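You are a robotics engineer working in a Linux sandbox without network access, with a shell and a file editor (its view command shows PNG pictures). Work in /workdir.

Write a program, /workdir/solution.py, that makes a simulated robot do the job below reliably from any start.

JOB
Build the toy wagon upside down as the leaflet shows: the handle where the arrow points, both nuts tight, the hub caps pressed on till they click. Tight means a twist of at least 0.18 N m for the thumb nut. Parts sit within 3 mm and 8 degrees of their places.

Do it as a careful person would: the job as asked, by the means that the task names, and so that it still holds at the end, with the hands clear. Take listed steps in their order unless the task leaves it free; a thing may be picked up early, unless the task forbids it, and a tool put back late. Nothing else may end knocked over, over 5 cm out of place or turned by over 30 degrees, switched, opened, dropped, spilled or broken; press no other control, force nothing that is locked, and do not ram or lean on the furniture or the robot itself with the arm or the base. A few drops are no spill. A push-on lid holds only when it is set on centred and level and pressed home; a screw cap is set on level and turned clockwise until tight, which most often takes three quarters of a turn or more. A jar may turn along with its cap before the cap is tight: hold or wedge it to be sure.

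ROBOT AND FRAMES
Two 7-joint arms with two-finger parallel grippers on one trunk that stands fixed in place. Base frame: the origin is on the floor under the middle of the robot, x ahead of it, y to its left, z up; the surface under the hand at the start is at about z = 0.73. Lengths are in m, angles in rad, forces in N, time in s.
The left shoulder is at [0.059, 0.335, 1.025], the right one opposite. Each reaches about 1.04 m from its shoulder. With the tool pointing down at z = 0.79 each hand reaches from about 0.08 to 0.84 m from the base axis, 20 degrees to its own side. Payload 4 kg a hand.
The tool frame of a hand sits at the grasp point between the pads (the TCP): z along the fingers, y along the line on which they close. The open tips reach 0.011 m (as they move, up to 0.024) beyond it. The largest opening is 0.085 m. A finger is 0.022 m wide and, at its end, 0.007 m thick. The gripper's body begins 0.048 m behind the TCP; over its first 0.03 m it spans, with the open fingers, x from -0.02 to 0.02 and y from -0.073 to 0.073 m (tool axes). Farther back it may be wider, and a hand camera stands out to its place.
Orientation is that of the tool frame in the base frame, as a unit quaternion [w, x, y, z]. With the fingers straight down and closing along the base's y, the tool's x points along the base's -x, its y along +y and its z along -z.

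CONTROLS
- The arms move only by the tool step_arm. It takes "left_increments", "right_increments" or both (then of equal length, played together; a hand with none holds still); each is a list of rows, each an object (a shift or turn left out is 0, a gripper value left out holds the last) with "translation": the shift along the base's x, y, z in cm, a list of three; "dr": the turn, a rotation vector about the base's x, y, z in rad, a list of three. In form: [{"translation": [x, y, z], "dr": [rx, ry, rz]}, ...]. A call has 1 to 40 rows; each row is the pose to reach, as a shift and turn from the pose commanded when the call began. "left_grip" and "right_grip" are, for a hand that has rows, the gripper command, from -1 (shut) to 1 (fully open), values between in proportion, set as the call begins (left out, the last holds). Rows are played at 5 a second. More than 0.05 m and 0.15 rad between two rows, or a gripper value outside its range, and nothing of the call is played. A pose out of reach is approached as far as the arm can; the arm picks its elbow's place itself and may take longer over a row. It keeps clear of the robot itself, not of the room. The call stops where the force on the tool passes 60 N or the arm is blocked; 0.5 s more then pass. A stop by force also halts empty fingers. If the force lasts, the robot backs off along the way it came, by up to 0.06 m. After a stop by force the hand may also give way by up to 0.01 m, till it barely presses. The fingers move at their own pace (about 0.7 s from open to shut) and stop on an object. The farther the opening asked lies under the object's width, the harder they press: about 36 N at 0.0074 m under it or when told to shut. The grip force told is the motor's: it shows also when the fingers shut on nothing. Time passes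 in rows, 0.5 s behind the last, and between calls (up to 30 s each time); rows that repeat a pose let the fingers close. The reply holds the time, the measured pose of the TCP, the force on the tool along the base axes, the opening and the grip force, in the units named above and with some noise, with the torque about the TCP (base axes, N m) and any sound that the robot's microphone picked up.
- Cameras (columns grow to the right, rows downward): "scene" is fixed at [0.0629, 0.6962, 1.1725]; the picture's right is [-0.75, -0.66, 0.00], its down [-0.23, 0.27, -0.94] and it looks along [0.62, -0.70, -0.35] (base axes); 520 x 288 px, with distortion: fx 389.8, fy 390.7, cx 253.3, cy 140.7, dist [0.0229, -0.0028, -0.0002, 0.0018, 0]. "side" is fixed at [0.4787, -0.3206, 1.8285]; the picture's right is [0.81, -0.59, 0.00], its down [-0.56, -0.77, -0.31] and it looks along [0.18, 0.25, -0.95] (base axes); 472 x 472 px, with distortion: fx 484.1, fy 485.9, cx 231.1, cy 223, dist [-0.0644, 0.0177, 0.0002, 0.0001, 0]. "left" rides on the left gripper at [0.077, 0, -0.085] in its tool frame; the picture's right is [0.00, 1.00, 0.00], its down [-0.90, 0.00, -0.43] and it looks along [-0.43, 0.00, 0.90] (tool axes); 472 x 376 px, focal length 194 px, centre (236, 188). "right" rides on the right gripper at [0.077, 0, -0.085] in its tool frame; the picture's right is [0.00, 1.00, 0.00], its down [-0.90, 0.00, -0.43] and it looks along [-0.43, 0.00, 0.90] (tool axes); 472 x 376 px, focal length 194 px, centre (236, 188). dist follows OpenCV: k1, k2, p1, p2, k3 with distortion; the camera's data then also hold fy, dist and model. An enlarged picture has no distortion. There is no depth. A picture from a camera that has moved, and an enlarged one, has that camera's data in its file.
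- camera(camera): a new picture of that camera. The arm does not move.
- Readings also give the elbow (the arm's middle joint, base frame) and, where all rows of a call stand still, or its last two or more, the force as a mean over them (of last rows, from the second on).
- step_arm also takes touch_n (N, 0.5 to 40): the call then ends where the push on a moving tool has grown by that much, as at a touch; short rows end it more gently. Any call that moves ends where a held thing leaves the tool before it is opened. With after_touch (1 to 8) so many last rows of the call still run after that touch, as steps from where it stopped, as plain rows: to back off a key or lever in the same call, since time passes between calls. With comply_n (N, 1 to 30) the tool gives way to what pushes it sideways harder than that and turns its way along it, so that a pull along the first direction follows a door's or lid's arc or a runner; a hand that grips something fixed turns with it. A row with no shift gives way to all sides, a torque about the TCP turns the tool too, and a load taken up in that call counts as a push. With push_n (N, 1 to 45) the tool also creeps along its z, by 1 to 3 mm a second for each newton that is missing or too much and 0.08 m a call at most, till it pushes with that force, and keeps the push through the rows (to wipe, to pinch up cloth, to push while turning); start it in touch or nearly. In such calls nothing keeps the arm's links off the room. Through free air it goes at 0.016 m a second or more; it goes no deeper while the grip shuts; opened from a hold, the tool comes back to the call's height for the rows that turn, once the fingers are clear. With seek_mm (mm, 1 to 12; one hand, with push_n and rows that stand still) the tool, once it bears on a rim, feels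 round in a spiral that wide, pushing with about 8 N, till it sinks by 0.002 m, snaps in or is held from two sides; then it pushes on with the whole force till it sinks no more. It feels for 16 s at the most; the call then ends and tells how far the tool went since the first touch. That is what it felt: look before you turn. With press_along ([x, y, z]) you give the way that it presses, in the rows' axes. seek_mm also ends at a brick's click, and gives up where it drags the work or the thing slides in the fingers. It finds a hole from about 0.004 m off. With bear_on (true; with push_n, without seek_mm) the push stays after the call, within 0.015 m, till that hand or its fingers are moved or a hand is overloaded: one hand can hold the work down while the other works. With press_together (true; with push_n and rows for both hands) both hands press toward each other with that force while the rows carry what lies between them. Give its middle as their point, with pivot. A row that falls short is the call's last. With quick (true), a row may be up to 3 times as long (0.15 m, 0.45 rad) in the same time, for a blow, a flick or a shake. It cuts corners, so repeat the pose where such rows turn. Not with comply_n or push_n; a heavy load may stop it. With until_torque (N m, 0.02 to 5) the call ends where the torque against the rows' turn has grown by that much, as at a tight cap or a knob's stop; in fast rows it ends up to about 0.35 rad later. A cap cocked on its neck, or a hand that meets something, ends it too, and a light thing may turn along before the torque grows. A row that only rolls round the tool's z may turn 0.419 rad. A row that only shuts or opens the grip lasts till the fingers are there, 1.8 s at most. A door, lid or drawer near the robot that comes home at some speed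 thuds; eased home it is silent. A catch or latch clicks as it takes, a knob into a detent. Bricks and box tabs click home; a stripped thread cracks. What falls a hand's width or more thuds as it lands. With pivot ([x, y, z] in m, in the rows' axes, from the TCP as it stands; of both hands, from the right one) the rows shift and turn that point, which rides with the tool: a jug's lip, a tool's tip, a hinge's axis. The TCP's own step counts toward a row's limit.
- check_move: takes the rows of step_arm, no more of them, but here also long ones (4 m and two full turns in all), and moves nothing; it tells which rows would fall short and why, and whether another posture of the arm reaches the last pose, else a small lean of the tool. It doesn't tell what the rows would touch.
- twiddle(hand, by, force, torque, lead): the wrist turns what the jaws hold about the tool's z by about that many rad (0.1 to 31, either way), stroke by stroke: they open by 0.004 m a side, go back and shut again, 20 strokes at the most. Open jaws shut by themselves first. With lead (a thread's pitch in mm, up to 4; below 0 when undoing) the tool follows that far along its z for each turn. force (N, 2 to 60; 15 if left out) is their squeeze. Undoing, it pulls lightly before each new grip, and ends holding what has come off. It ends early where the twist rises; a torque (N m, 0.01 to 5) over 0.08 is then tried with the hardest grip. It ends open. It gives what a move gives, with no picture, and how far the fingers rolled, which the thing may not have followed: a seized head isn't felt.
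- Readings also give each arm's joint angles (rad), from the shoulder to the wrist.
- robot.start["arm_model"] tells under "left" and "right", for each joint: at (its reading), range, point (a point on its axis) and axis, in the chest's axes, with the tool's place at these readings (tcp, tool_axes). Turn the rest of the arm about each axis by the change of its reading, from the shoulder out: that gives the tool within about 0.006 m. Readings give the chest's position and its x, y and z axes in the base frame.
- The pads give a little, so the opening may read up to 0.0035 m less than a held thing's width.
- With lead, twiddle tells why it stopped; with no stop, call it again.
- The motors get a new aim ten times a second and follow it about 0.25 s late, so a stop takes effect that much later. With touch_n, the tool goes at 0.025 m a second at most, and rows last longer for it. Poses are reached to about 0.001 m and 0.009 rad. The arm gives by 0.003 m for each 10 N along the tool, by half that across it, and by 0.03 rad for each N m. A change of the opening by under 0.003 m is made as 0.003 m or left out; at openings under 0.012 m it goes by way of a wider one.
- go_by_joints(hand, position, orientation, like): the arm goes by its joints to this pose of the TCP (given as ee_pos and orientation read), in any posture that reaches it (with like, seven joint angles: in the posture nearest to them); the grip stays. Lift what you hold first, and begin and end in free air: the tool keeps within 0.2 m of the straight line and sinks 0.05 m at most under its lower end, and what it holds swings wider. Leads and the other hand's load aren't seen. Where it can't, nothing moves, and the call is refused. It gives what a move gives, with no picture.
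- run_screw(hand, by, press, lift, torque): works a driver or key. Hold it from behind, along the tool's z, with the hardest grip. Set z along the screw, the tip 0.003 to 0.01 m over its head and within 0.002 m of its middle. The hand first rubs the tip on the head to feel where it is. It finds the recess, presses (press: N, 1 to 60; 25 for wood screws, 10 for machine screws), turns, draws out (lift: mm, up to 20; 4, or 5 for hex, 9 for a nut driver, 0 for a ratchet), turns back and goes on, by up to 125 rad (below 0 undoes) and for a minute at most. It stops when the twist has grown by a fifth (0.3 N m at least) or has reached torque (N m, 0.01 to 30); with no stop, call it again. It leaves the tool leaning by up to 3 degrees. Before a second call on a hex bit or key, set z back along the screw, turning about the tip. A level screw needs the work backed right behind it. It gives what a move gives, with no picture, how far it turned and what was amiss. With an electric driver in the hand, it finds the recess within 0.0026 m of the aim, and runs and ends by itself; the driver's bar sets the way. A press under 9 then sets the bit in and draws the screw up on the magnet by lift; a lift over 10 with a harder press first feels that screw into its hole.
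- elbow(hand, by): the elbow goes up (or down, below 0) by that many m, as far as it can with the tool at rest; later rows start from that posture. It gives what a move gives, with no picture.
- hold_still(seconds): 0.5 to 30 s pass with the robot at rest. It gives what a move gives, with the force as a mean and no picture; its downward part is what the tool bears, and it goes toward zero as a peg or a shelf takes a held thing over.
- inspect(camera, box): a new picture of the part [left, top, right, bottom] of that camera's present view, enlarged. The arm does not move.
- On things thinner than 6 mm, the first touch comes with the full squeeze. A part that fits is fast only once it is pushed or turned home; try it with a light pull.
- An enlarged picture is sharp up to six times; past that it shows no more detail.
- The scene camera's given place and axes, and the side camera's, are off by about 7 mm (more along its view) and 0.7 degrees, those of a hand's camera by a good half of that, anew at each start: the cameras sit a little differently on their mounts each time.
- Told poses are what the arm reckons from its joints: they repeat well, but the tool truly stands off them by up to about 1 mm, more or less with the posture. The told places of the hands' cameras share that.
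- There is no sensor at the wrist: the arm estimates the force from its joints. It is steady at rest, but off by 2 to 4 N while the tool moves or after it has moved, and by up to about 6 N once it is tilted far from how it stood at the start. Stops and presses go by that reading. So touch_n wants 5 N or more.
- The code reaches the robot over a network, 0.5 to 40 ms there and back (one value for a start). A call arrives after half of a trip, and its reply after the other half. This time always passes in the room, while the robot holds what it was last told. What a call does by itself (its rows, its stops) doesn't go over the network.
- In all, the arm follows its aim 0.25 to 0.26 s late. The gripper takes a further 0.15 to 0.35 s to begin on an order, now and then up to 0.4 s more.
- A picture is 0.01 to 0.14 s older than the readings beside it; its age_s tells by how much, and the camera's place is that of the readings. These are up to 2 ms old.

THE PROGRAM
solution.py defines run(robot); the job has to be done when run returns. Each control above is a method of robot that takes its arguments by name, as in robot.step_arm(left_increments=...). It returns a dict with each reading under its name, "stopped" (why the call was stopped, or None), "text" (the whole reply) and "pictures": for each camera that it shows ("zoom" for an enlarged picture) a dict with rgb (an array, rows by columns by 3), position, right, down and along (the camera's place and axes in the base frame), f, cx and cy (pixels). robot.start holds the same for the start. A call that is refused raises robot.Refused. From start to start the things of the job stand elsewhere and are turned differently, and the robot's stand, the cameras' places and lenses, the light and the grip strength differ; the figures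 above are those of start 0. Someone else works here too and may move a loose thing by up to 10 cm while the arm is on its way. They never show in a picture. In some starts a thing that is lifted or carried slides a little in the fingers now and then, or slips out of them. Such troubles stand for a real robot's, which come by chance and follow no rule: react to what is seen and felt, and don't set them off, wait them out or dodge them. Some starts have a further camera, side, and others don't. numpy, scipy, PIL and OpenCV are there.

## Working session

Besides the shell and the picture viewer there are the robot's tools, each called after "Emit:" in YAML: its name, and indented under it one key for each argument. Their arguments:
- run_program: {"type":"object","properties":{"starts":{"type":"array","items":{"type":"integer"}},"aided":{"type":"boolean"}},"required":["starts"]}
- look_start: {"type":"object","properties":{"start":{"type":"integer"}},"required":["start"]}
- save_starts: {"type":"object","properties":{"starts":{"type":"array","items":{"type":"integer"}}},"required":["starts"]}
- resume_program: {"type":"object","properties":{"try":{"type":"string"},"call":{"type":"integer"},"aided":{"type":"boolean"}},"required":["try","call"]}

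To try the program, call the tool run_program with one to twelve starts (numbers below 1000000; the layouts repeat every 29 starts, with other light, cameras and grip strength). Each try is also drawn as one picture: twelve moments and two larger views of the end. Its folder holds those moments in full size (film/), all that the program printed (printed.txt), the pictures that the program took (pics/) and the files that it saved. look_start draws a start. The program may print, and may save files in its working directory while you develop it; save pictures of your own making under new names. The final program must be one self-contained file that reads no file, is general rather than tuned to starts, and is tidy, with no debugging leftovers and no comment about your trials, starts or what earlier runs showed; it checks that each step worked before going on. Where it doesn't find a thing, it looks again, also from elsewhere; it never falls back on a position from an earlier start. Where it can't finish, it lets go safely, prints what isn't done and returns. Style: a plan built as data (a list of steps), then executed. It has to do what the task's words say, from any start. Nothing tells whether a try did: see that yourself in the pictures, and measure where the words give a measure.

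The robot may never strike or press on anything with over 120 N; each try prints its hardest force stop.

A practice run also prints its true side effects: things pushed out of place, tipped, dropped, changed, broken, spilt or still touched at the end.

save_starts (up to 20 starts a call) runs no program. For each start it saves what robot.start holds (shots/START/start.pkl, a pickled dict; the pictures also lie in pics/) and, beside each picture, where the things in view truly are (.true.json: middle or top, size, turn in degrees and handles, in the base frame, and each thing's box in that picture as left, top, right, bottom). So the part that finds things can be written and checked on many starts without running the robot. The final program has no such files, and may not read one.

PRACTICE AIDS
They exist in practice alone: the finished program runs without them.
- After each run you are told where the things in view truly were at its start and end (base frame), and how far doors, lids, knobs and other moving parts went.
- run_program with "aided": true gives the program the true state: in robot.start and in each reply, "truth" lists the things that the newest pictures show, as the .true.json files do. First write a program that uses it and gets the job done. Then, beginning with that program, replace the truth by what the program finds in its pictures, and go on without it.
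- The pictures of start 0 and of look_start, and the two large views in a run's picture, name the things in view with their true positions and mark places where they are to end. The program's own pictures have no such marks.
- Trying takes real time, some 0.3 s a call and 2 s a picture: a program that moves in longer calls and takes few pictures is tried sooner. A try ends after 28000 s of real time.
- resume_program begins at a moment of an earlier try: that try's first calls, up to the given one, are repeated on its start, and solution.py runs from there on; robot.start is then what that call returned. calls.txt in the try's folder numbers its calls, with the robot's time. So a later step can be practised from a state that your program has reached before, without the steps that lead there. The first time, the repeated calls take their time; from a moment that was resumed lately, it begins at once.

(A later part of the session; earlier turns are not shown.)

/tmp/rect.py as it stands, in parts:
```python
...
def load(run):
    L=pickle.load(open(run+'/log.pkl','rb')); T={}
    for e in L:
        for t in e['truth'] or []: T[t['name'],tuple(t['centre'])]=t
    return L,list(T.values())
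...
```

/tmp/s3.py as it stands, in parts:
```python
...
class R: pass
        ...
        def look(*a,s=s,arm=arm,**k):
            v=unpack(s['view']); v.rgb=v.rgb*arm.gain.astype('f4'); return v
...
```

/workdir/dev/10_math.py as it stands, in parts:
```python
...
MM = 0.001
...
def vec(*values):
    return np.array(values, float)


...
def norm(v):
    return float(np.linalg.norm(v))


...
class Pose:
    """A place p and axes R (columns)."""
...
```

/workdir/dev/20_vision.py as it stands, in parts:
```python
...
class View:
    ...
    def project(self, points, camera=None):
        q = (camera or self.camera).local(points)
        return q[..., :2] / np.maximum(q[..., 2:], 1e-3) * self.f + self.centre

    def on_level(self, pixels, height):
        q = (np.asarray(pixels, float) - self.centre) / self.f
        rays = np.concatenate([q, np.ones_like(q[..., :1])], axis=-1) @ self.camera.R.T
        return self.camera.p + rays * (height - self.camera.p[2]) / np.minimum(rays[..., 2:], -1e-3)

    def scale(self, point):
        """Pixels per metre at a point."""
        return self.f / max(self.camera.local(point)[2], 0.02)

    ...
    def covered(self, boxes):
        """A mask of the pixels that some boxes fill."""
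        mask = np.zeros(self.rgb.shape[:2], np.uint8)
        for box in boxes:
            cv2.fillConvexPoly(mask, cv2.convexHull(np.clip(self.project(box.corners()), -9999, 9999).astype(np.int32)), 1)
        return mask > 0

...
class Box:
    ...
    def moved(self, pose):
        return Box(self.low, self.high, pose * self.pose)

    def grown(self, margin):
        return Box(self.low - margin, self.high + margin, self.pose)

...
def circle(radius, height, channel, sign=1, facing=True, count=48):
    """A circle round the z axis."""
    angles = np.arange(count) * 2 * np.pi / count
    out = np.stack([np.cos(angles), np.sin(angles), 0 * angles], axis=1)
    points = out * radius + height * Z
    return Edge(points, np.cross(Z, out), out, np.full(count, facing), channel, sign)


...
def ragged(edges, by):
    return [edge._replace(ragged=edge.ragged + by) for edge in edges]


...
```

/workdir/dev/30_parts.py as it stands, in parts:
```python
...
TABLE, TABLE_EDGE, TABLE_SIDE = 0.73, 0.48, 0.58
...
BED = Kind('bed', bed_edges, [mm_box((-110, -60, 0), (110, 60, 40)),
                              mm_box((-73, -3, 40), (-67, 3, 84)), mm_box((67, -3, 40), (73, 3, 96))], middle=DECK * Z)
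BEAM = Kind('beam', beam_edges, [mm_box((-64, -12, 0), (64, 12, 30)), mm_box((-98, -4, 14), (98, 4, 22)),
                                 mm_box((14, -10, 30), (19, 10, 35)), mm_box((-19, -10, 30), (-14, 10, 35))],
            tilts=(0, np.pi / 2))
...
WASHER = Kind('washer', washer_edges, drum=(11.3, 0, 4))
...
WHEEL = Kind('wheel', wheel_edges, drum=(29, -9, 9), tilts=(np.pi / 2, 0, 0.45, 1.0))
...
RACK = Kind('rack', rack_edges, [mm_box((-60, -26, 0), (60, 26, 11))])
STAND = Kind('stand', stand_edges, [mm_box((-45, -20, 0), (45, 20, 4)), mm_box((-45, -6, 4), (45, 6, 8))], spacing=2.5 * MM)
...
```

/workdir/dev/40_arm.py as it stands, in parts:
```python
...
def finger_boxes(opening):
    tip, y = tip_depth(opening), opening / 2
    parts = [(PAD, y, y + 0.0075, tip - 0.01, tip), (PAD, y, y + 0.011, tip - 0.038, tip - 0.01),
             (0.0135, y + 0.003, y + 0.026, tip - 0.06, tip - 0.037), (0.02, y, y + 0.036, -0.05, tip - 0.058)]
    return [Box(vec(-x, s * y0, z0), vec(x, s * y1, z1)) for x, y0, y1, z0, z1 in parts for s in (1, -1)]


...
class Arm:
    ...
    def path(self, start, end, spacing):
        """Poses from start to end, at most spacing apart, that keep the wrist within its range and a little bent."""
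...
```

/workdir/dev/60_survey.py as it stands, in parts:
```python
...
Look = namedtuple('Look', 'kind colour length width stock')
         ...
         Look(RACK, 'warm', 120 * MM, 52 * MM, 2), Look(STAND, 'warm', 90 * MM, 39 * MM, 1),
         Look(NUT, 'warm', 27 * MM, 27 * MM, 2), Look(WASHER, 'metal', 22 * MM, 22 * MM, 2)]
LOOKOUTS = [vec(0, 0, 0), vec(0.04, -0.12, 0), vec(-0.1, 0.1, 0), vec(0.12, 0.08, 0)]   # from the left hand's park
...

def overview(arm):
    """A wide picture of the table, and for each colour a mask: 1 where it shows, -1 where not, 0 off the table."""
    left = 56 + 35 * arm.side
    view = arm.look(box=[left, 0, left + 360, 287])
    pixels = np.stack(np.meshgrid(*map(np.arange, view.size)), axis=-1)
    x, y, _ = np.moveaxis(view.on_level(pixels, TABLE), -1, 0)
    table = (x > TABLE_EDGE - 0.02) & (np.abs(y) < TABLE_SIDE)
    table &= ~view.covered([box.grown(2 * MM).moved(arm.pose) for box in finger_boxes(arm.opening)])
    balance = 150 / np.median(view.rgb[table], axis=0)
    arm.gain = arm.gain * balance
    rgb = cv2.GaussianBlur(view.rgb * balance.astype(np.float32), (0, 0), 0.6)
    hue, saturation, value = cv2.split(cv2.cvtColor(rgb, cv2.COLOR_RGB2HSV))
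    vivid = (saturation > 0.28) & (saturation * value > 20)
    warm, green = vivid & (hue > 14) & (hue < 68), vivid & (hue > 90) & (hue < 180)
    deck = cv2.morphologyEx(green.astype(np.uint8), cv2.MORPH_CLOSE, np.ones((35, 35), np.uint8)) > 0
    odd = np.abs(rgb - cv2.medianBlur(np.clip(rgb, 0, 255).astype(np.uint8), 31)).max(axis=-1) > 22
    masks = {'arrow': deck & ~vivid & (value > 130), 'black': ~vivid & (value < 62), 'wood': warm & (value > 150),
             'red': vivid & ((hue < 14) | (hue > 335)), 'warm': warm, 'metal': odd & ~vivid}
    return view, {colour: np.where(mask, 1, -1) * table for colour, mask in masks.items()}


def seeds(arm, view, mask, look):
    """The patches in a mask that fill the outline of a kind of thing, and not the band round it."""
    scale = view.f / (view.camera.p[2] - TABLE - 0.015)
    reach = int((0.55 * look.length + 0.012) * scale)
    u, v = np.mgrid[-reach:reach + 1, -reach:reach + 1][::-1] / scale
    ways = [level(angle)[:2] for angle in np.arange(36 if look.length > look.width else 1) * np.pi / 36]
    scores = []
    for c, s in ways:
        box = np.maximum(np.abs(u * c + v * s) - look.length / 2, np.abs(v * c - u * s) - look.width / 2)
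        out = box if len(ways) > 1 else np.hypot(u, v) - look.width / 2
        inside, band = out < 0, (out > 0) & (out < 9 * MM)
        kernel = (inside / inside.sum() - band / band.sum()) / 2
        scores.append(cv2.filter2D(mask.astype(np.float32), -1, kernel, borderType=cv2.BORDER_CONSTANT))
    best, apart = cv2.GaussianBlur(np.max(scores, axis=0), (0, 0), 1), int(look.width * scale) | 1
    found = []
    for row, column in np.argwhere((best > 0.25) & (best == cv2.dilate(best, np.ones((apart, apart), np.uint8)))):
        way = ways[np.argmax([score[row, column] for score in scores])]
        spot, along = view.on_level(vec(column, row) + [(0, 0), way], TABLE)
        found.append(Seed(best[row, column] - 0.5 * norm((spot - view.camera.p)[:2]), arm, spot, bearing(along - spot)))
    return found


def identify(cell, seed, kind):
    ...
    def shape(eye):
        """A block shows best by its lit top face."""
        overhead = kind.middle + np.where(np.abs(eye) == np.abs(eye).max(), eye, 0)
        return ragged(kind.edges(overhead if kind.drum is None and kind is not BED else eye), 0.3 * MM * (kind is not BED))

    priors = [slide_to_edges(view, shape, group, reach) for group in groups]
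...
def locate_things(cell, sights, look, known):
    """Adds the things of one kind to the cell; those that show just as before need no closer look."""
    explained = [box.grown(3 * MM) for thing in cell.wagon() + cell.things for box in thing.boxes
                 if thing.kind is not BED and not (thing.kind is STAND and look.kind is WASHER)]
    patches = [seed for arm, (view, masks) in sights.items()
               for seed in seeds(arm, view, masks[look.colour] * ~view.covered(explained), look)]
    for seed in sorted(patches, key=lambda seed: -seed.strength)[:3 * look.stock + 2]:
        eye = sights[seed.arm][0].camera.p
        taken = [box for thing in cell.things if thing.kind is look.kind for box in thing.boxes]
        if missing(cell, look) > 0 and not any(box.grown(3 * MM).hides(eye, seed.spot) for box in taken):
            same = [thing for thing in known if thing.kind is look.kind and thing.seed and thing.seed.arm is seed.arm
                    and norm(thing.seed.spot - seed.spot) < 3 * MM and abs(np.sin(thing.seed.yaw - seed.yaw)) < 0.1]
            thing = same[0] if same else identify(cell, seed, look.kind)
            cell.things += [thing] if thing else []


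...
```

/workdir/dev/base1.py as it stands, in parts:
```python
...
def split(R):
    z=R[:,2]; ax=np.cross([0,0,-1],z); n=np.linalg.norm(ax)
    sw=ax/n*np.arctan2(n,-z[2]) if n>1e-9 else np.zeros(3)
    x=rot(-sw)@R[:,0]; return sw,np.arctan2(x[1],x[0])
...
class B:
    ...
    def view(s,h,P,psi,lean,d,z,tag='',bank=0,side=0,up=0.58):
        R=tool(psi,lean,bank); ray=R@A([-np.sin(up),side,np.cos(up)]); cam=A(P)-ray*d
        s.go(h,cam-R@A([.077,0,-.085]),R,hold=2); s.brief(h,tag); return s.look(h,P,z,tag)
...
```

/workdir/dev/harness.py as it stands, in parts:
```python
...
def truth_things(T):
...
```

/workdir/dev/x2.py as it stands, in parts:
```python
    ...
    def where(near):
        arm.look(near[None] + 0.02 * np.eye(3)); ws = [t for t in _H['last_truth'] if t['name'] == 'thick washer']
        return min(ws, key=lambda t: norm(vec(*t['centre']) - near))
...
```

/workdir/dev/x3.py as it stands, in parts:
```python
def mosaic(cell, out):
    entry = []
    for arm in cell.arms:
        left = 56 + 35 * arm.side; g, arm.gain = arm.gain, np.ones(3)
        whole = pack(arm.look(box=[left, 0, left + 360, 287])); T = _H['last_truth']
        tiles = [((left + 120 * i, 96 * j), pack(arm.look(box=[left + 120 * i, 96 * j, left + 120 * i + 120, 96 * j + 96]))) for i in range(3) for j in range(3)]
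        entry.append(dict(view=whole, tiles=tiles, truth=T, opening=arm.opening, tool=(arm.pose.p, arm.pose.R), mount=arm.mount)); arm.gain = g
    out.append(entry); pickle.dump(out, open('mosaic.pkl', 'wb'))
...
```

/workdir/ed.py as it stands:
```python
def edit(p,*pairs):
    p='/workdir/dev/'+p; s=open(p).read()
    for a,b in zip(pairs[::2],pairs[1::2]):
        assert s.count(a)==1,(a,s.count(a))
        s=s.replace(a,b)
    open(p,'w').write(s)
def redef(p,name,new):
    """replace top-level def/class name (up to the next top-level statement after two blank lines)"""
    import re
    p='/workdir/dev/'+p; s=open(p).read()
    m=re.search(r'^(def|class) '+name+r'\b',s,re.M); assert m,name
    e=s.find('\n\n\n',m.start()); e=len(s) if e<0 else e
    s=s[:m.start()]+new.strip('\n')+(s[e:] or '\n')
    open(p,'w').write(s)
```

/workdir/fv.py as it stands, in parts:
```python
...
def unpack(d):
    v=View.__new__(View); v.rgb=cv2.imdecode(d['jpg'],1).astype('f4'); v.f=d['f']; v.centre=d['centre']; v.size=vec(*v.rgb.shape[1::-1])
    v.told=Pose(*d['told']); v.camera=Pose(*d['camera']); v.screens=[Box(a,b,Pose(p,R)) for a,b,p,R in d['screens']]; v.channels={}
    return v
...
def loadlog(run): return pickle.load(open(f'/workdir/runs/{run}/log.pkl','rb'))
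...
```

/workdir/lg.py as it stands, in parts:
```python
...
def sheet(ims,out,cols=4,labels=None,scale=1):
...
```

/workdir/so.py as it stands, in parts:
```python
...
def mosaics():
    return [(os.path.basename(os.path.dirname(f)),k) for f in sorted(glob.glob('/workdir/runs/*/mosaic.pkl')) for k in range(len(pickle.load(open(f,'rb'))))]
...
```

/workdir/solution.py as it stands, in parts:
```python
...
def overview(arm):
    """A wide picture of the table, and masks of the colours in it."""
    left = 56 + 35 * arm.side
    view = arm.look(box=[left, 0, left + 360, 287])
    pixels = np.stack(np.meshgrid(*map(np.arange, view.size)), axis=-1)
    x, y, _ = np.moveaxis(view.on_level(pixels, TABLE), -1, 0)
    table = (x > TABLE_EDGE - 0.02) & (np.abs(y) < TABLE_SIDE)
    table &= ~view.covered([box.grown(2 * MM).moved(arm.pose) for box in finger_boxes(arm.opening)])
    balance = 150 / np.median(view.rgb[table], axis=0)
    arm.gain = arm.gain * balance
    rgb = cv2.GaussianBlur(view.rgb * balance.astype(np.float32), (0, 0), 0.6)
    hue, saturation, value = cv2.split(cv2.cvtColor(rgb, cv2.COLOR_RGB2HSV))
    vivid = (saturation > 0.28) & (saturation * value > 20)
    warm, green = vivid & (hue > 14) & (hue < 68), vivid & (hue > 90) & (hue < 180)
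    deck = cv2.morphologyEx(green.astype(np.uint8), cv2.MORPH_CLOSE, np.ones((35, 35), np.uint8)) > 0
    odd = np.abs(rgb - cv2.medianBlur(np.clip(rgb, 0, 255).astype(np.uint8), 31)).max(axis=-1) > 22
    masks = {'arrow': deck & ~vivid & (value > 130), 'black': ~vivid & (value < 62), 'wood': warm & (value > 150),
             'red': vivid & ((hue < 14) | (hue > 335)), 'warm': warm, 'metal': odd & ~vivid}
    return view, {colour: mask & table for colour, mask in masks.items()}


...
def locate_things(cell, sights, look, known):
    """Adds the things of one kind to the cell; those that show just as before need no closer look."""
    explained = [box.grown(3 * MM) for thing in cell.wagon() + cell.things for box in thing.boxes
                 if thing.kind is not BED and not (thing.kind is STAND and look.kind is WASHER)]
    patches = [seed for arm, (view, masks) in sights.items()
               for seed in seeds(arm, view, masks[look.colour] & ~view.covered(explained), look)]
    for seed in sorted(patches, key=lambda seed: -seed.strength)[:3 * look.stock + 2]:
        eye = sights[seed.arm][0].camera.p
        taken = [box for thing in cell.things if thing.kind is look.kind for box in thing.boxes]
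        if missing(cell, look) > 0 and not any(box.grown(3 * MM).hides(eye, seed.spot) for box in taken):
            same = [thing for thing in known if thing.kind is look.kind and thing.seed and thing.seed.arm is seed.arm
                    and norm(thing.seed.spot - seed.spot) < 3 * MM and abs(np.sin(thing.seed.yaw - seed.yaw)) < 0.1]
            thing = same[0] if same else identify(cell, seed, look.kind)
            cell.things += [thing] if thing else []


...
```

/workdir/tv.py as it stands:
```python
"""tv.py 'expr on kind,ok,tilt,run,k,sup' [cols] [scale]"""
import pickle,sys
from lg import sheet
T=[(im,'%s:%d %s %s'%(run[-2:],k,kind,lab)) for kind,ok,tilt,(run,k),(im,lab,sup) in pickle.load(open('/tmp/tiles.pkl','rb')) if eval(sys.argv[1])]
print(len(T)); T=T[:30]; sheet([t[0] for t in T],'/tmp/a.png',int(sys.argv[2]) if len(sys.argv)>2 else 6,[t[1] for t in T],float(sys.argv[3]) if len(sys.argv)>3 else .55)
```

View /tmp/a.png

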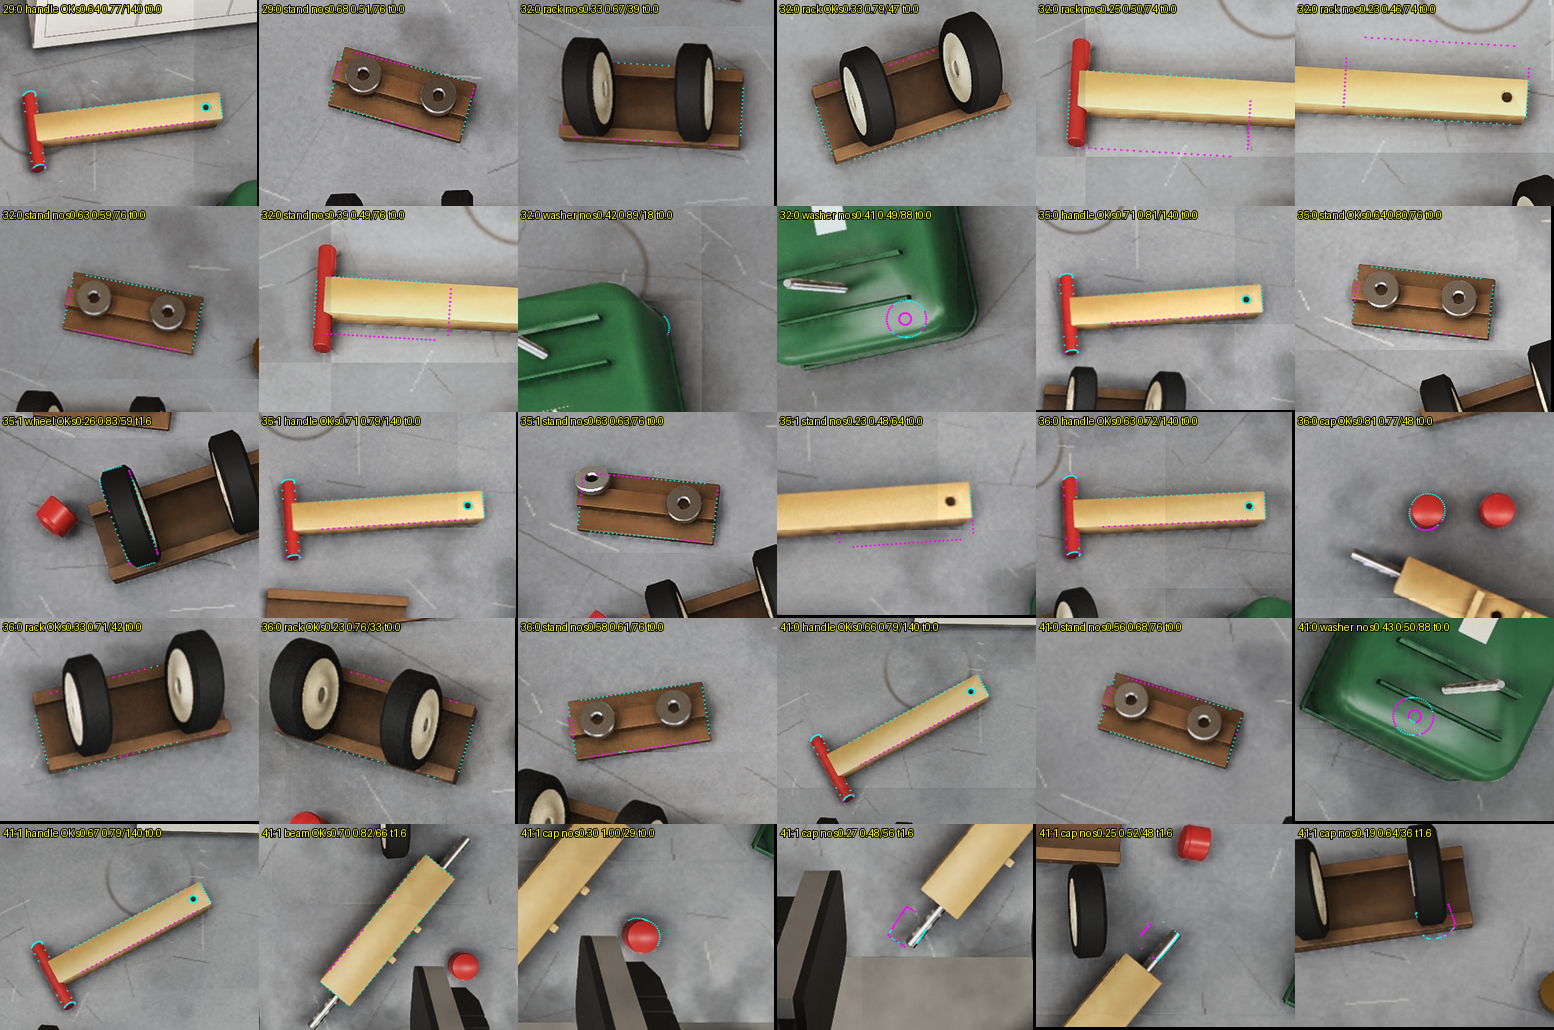

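```bash
cd /workdir && python - <<'EOF'
from ed import *
edit('60_survey.py',
"    return view, {colour: np.where(mask, 1, -1) * table for colour, mask in masks.items()}","    return view, {colour: mask & table for colour, mask in masks.items()}",
'"""A wide picture of the table, and for each colour a mask: 1 where it shows, -1 where not, 0 off the table."""','"""A wide picture of the table, and masks of the colours in it."""',
"masks[look.colour] * ~view.covered(explained)","masks[look.colour] & ~view.covered(explained)",
"(inside / inside.sum() - band / band.sum()) / 2","inside / inside.sum() - band / band.sum()","best > 0.25","best > 0.2",
'''        """A block shows best by its lit top face."""
        overhead = kind.middle + np.where(np.abs(eye) == np.abs(eye).max(), eye, 0)
        return ragged(kind.edges(overhead if kind.drum is None and kind is not BED else eye), 0.3 * MM * (kind is not BED))
''','''        if kind is BEAM:   # a flank that is seen at a glancing angle shows black
            eye = kind.middle + np.where(np.abs(eye) > 0.25 * norm(eye), eye, 0)
        return ragged(kind.edges(eye), 0.3 * MM * (kind is not BED))
''')
EOF
cat > /tmp/v4.py <<'EOF'
exec(open('/workdir/so.py').read().split("LOG=[]")[0])
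ims=[];L=[];seen=set()
def crop(v,c,half):
    p=v.project(c); s=v.scale(c)*half; M=np.array([[75/s,0,75-p[0]*75/s],[0,75/s,75-p[1]*75/s]]); return np.clip(cv2.warpAffine(v.rgb,M,(150,150),flags=cv2.INTER_CUBIC),0,255)
for f in sorted(glob.glob('runs/02[012]_*/log.pkl')):
    run=f.split('/')[1]
    for s in loadlog(run)['surveys'][4:]:
        for t in s['truth']:
            if t['name']=='thick washer' and t['centre'][2]<.75 and (t['centre'][1]>0)==(s['arm']=='left'):
                key=(run[4:],round(t['centre'][0]*50),round(t['centre'][1]*50))
                if key in seen: continue
                seen.add(key); ims.append((t['centre'][2]>.738,crop(unpack(s['view']),vec(*t['centre']),30*MM),run[-2:]+' %.2f %.2f'%tuple(t['centre'][:2])))
ims.sort(key=lambda e:e[0]); print(len(ims))
sheet([e[1] for e in ims[:50]],'/tmp/a.png',10,[e[2] for e in ims[:50]])
EOF
python /tmp/v4.py
```

```text
17
```

View /tmp/a.png

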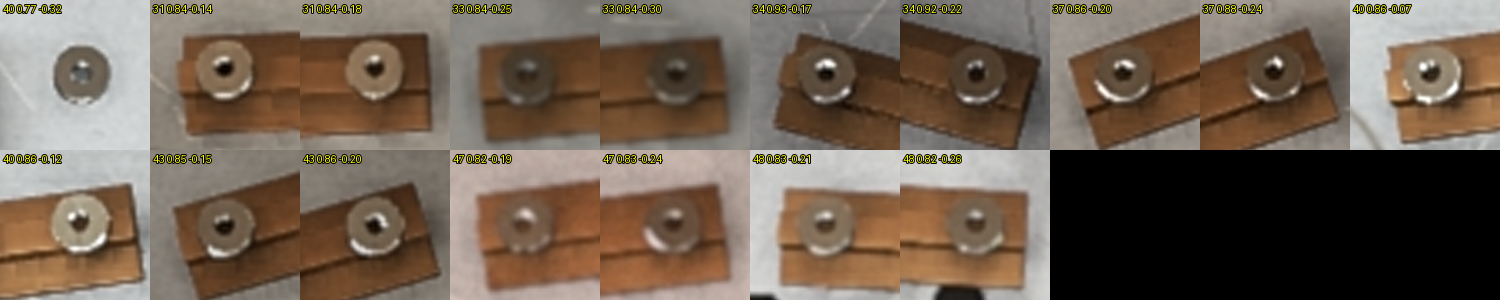

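```bash
cd /workdir && python - <<'EOF'
from ed import *
edit('60_survey.py',
"def overview(arm):",'''def discs(rgb, radius):
    """A mask of the discs of a radius that differ from what is round them, each as strong as it is distinct."""
    total = np.zeros_like(rgb)
    for way in circle(1.0, 0.0, None, count=16).points[:, :2]:
        inner, outer = (np.roll(rgb, np.rint(way * r).astype(int), axis=(0, 1)) for r in (radius - 2, radius + 2))
        total += (inner - outer) / (np.linalg.norm(inner - outer, axis=-1, keepdims=True) + 8)
    disc = cv2.getStructuringElement(cv2.MORPH_ELLIPSE, (2 * int(radius) + 1,) * 2)
    return cv2.dilate(np.linalg.norm(total / 16, axis=-1) ** 2, disc) * 2


def overview(arm):''',
"    odd = np.abs(rgb - cv2.medianBlur(np.clip(rgb, 0, 255).astype(np.uint8), 31)).max(axis=-1) > 22\n","",
"'metal': odd & ~vivid}","\n             'metal': discs(rgb, WASHER.drum[0] * view.f / (view.camera.p[2] - TABLE))}",
"mask & table for","mask * table for","masks[look.colour] & ~view","masks[look.colour] * ~view")
s=open('dev/60_survey.py').read().replace("'warm': warm, \n","'warm': warm,\n"); open('dev/60_survey.py','w').write(s)
EOF
OMP_NUM_THREADS=1 python so.py | sort | sed 's/bed.*nut/../'; python tv.py "kind=='washer' or (not ok and sup>.5) or (ok and sup<.8)"
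```

```text
023_start29 0 15s pics 31 MISSING {'rack': 1, 'washer': 2} .. 0.7
023_start32 0 15s pics 31 MISSING {'rack': 2, 'washer': 2} .. 1.5
023_start35 0 16s pics 33 MISSING {'rack': 1, 'washer': 2} .. 0.8
023_start35 1 16s pics 29 MISSING {'washer': 2} .. 0.8
023_start36 0 17s pics 36 MISSING {'rack': 1, 'washer': 2} .. 1.5
023_start41 0 16s pics 30 MISSING {'washer': 2} .. 1.8
023_start41 1 16s pics 32 MISSING {'beam': 1, 'cap': 1, 'rack': 1, 'washer': 1} .. 1.8 washer 2.6
023_start44 0 16s pics 30 MISSING {'washer': 2} .. 0.3
023_start44 1 16s pics 31 MISSING {'washer': 2} .. 0.8
023_start46 0 16s pics 36 MISSING {'beam': 1, 'rack': 1, 'washer': 1} .. 0.6 washer 1.1
95
```

View /tmp/a.png

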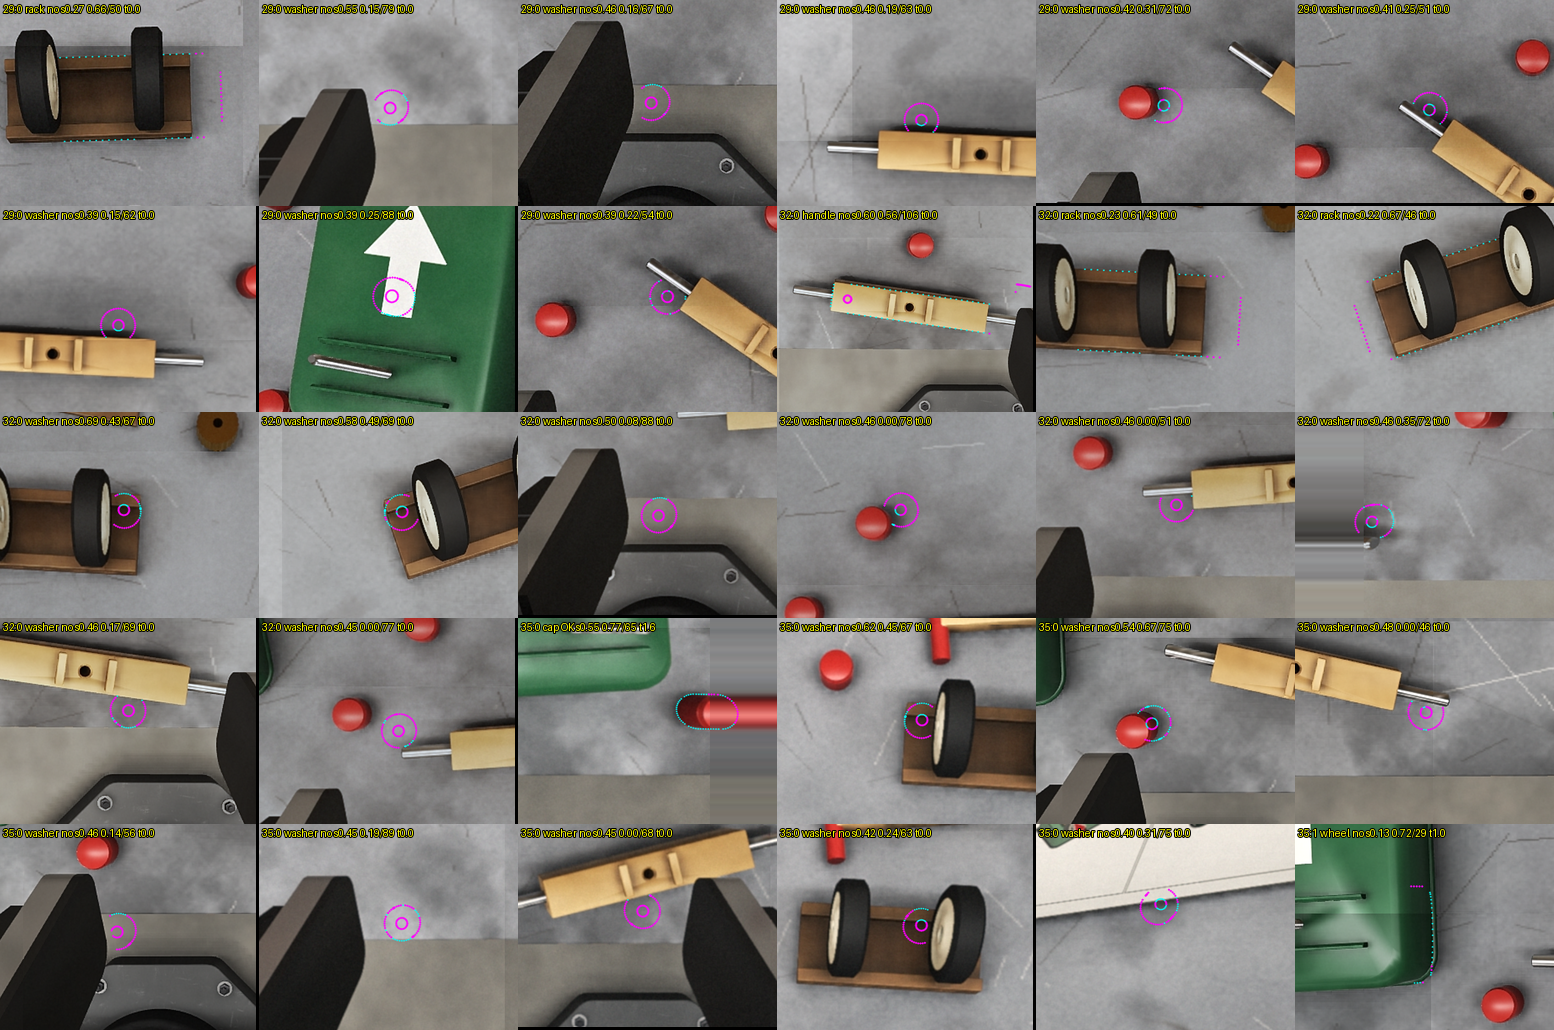

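```bash
cd /workdir && cat > /tmp/w4.py <<'EOF'
exec(open('/workdir/so.py').read().split("LOG=[]")[0])
D=[]
def add(v,truth,name,opening,tool):
    k=254/v.f; rgb=cv2.resize(v.rgb,None,fx=k,fy=k,interpolation=cv2.INTER_AREA) if k<.95 else v.rgb
    if k<.95: v.centre=(v.centre+.5)*k-.5; v.f*=k; v.size=vec(*rgb.shape[1::-1])
    v.rgb=rgb*(150/np.median(rgb[:250].reshape(-1,3),axis=0)).astype('f4'); T=truth_things(truth)
    W=[vec(*t['centre'])+2*MM*Z for t in truth if t['name']=='thick washer' and t['centre'][2]<.76 and (t['centre'][1]>0)==(v.camera.p[1]>0)]
    if not W: return
    x,y,_=np.moveaxis(v.on_level(np.stack(np.meshgrid(*map(np.arange,v.size)),-1),TABLE),-1,0)
    ok=(x>.47)&~v.covered([b.grown(3*MM) for t in T if t.kind not in (WASHER,BED) for b in t.boxes]+[b.grown(2*MM).moved(Pose(*tool)) for b in finger_boxes(opening)])
    D.append((name,v,ok,v.project(np.array(W))))
for run,k in mosaics():
    for e in pickle.load(open(f'/workdir/runs/{run}/mosaic.pkl','rb'))[k]: add(unpack(e['view']),e['truth'],run[-2:]+':%d'%k,e['opening'],e['tool'])
seen=set()
for f in sorted(glob.glob('runs/0[12]*/log.pkl')):
    run=f.split('/')[1]
    if run<'015' or run>'023': continue
    for s in loadlog(run).get('surveys',[])[2:]:
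        key=(run[4:],tuple(round(t['centre'][0]*50) for t in s['truth'] if t['name']=='thick washer' and t['centre'][2]<.738))
        if key not in seen and 'tool' in s and s['arm']=='right': seen.add(key); add(unpack(s['view']),s['truth'],run[-2:]+'T'*len(key[1]),s['opening'],s['tool'])
pickle.dump([(n,v.rgb,WASHER.drum[0]*v.f/(v.camera.p[2]-TABLE),ok,W) for n,v,ok,W in D],open('/tmp/wd.pkl','wb')); print(len(D))
EOF
python /tmp/w4.py; cat > /tmp/w5.py <<'EOF'
import pickle,numpy as np,cv2,time
D=pickle.load(open('/tmp/wd.pkl','rb'))
def around(rgb,r,n=12):
    return np.stack([cv2.warpAffine(rgb,np.array([[1,0,r*np.cos(a)],[0,1,r*np.sin(a)]]),rgb.shape[1::-1],borderMode=cv2.BORDER_REPLICATE) for a in np.arange(n)*2*np.pi/n])
N=lambda x: np.sqrt(np.sum(x*x,axis=-1))
def score(rgb,r,a=.66,b=1.25,c=10,hs=25,cs=30,q='pair'):
    face=around(rgb,a*r); m=face.mean(0); u=N(face-m).mean(0)
    out=np.tanh(N(around(rgb,b*r)-m)/cs); out=np.minimum(out[:6],out[6:]).mean(0) if q=='pair' else out.mean(0)**2
    hole=np.tanh(N(around(rgb,.2*r,4)-m).mean(0)/hs)
    return out*hole*c/(c+u)
def test(**k):
    R=[];T=[];F=[]
    for n,rgb,r,ok,W in D:
        s=cv2.GaussianBlur(score(cv2.GaussianBlur(rgb,(0,0),.6),r,**k),(0,0),.6)*ok
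        P=np.argwhere((s>.02)&(s==cv2.dilate(s,np.ones((15,15),'u1'))))[:,::-1]; v=s[P[:,1],P[:,0]]; d=np.linalg.norm(P[:,None]-W,axis=-1); false=np.sort(v[d.min(1)>4])[::-1]
        for j in range(len(W)):
            t=max(v[d[:,j]<=4],default=0); T.append(t); R.append((false>t).sum())
        F.append(false[0])
    print(k,'ranks',np.sort(R)[-10:],'true',np.percentile(T,[0,10,50]).round(2),'false',np.percentile(F,[50,100]).round(2)); return R
test(); test(q='mean'); test(a=.72); test(a=.6); test(b=1.15); test(b=1.4); test(c=5);test(c=20); test(hs=50); test(cs=15);test(cs=60)
EOF
python /tmp/w5.py
```

```text
19
{} ranks [  0   0   0   0   1   2 193 193 262 262] true [0.   0.15 0.38] false [0.22 0.52]
{'q': 'mean'} ranks [  0   0   0   0   0   3 147 147 176 176] true [0.   0.15 0.34] false [0.2  0.52]
{'a': 0.72} ranks [  0   0   0   0   3   5 203 203 260 260] true [0.   0.12 0.36] false [0.21 0.48]
{'a': 0.6} ranks [  0   0   0   0   0   1 192 192 263 263] true [0.   0.17 0.36] false [0.22 0.52]
{'b': 1.15} ranks [  0   0   0   0   0   1 192 192 250 250] true [0.   0.15 0.37] false [0.21 0.5 ]
{'b': 1.4} ranks [  0   0   0   0   0   1   1 204 204 263] true [0.   0.25 0.4 ] false [0.23 0.55]
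{'c': 5} ranks [  0   0   0   0   2   2 190 190 271 271] true [0.   0.09 0.29] false [0.14 0.39]
{'c': 20} ranks [  0   0   0   0   0   2 184 184 240 240] true [0.   0.23 0.47] false [0.33 0.65]
{'hs': 50} ranks [  0   0   0   0   0   0 155 155 196 196] true [0.   0.13 0.3 ] false [0.17 0.49]
{'cs': 15} ranks [  0   0   0   0   0   1   8 271 271 289] true [0.   0.3  0.52] false [0.29 0.59]
{'cs': 60} ranks [  0   0   0   0   1   3 153 153 191 191] true [0.   0.11 0.24] false [0.16 0.41]
```

```bash
cd /workdir && sed -i '$d' /tmp/w5.py && cat >> /tmp/w5.py <<'EOF'
import sys; sys.path.insert(0,'/workdir'); from lg import sheet
K=dict(a=.6,b=1.35,c=15,hs=50,cs=20); R=test(**K); ims=[];L=[];i=0
for n,rgb,r,ok,W in D:
    s=cv2.GaussianBlur(score(cv2.GaussianBlur(rgb,(0,0),.6),r,**K),(0,0),.6)*ok
    crop=lambda p: np.clip(cv2.warpAffine(rgb,np.array([[4,0,60-4*p[0]],[0,4,60-4*p[1]]],float),(120,120),flags=cv2.INTER_CUBIC),0,255)
    for w in W:
        x,y=np.rint(w).astype(int); ims.append(crop(w)); L.append('%s r%d %.2f'%(n,R[i],s[max(y-3,0):y+4,max(x-3,0):x+4].max(initial=0))); i+=1; s[max(y-8,0):y+9,max(x-8,0):x+9]=0
    y,x=np.unravel_index(s.argmax(),s.shape); ims.append(crop((x,y))); L.append('FALSE %.2f'%s.max())
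sheet(ims,'/tmp/a.png',12,L)
EOF
python /tmp/w5.py
```

```text
{'a': 0.6, 'b': 1.35, 'c': 15, 'hs': 50, 'cs': 20} ranks [  0   0   0   0   0   1 188 188 195 236] true [0.   0.19 0.45] false [0.27 0.62]
```

View /tmp/a.png

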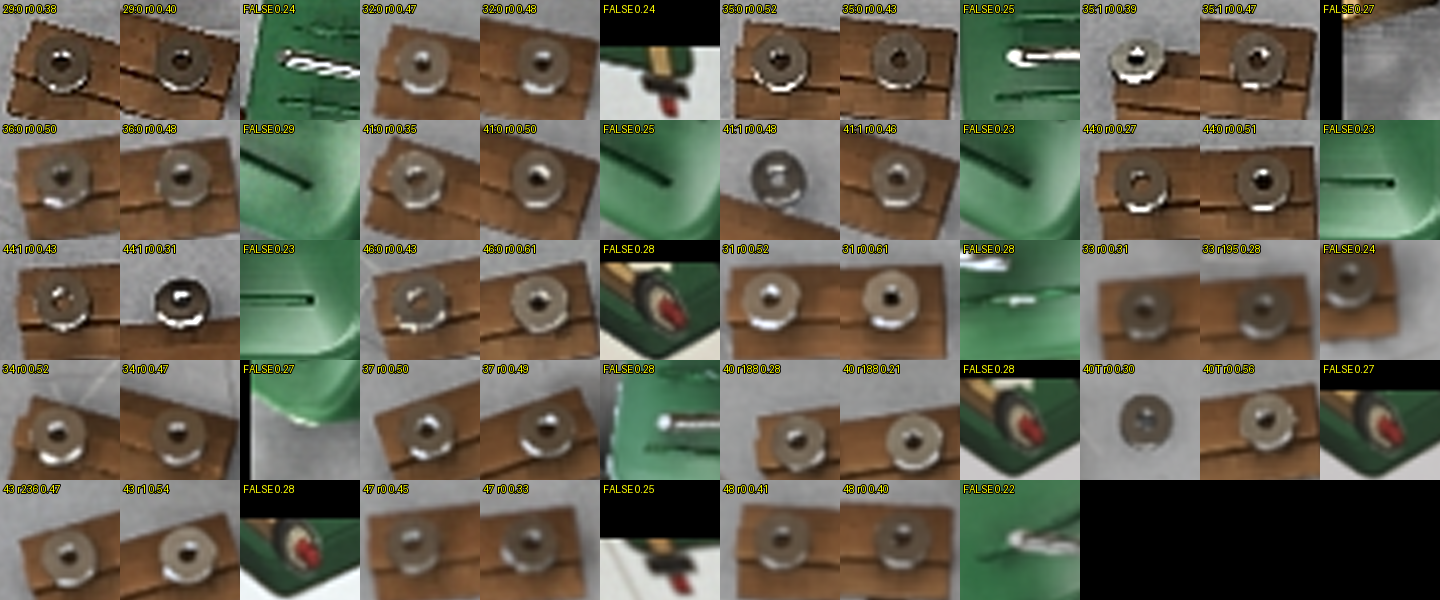

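```bash
cd /workdir && python - <<'EOF'
from ed import *
redef('60_survey.py','discs','''
def rings(rgb, radius):
    """For each pixel, how much it looks like the middle of a ring: an even face, unlike its hole and its surroundings."""
    def around(share):
        return np.stack([cv2.warpAffine(rgb, np.column_stack([np.eye(2), share * radius * way]), rgb.shape[1::-1])
                         for way in circle(1.0, 0.0, None, count=12).points[:, :2]])

    face = around(0.6).mean(axis=0)
    hole, uneven, outside = (np.linalg.norm(around(share) - face, axis=-1) for share in (0.2, 0.6, 1.35))
    rim = np.tanh(np.minimum(outside[:6], outside[6:]) / 20).mean(axis=0)
    return 2 * rim * np.tanh(hole.mean(axis=0) / 50) / (1 + uneven.mean(axis=0) / 15)
''')
edit('60_survey.py',"'metal': discs(rgb, WASHER.drum[0] * view.f / (view.camera.p[2] - TABLE))}","'ring': rings(rgb, WASHER.drum[0] * view.f / (view.camera.p[2] - TABLE)) * ~(green | masks_arrow)}".replace("~(green | masks_arrow)","~cv2.dilate(green.astype(np.uint8), None).astype(bool)"),
"Look(WASHER, 'metal'","Look(WASHER, 'ring'",
"        scores.append(cv2.filter2D(mask.astype(np.float32), -1, kernel, borderType=cv2.BORDER_CONSTANT))",
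"        scores.append(mask if look.colour == 'ring' else\n                      cv2.filter2D(mask.astype(np.float32), -1, kernel, borderType=cv2.BORDER_CONSTANT))",
"not (thing.kind is STAND and look.kind is WASHER)","{thing.kind, look.kind} not in ({STAND, WASHER}, {RACK, WHEEL})")
EOF
OMP_NUM_THREADS=1 python so.py | sort | sed 's/bed.*nut/../'; python tv.py "kind=='washer' and sup<.9 or (not ok and sup>.5) or (ok and sup<.8)"
```

```text
023_start29 0 15s pics 24 MISSING {} .. 0.7 washer 0.4 washer 0.6
023_start32 0 15s pics 24 MISSING {} .. 1.5 washer 1.2 washer 1.5
023_start35 0 15s pics 22 MISSING {} .. 0.8 washer 0.8 washer 1.2
023_start35 1 17s pics 24 MISSING {} .. 0.8 washer 1.3 washer 1.5 t0/21
023_start36 0 16s pics 26 MISSING {} .. 1.5 washer 2.0 washer 2.4
023_start41 0 16s pics 24 MISSING {} .. 1.8 washer 1.9 washer 2.4
023_start41 1 15s pics 21 MISSING {'beam': 1, 'cap': 1} .. 1.8 washer 2.2 washer 2.6
023_start44 0 16s pics 23 MISSING {} .. 0.3 washer 0.6 washer 0.9
023_start44 1 16s pics 24 MISSING {} .. 0.8 washer 0.8 washer 0.5 t0/170
023_start46 0 16s pics 25 MISSING {'beam': 1} .. 0.6 washer 1.1 washer 1.0
15
```

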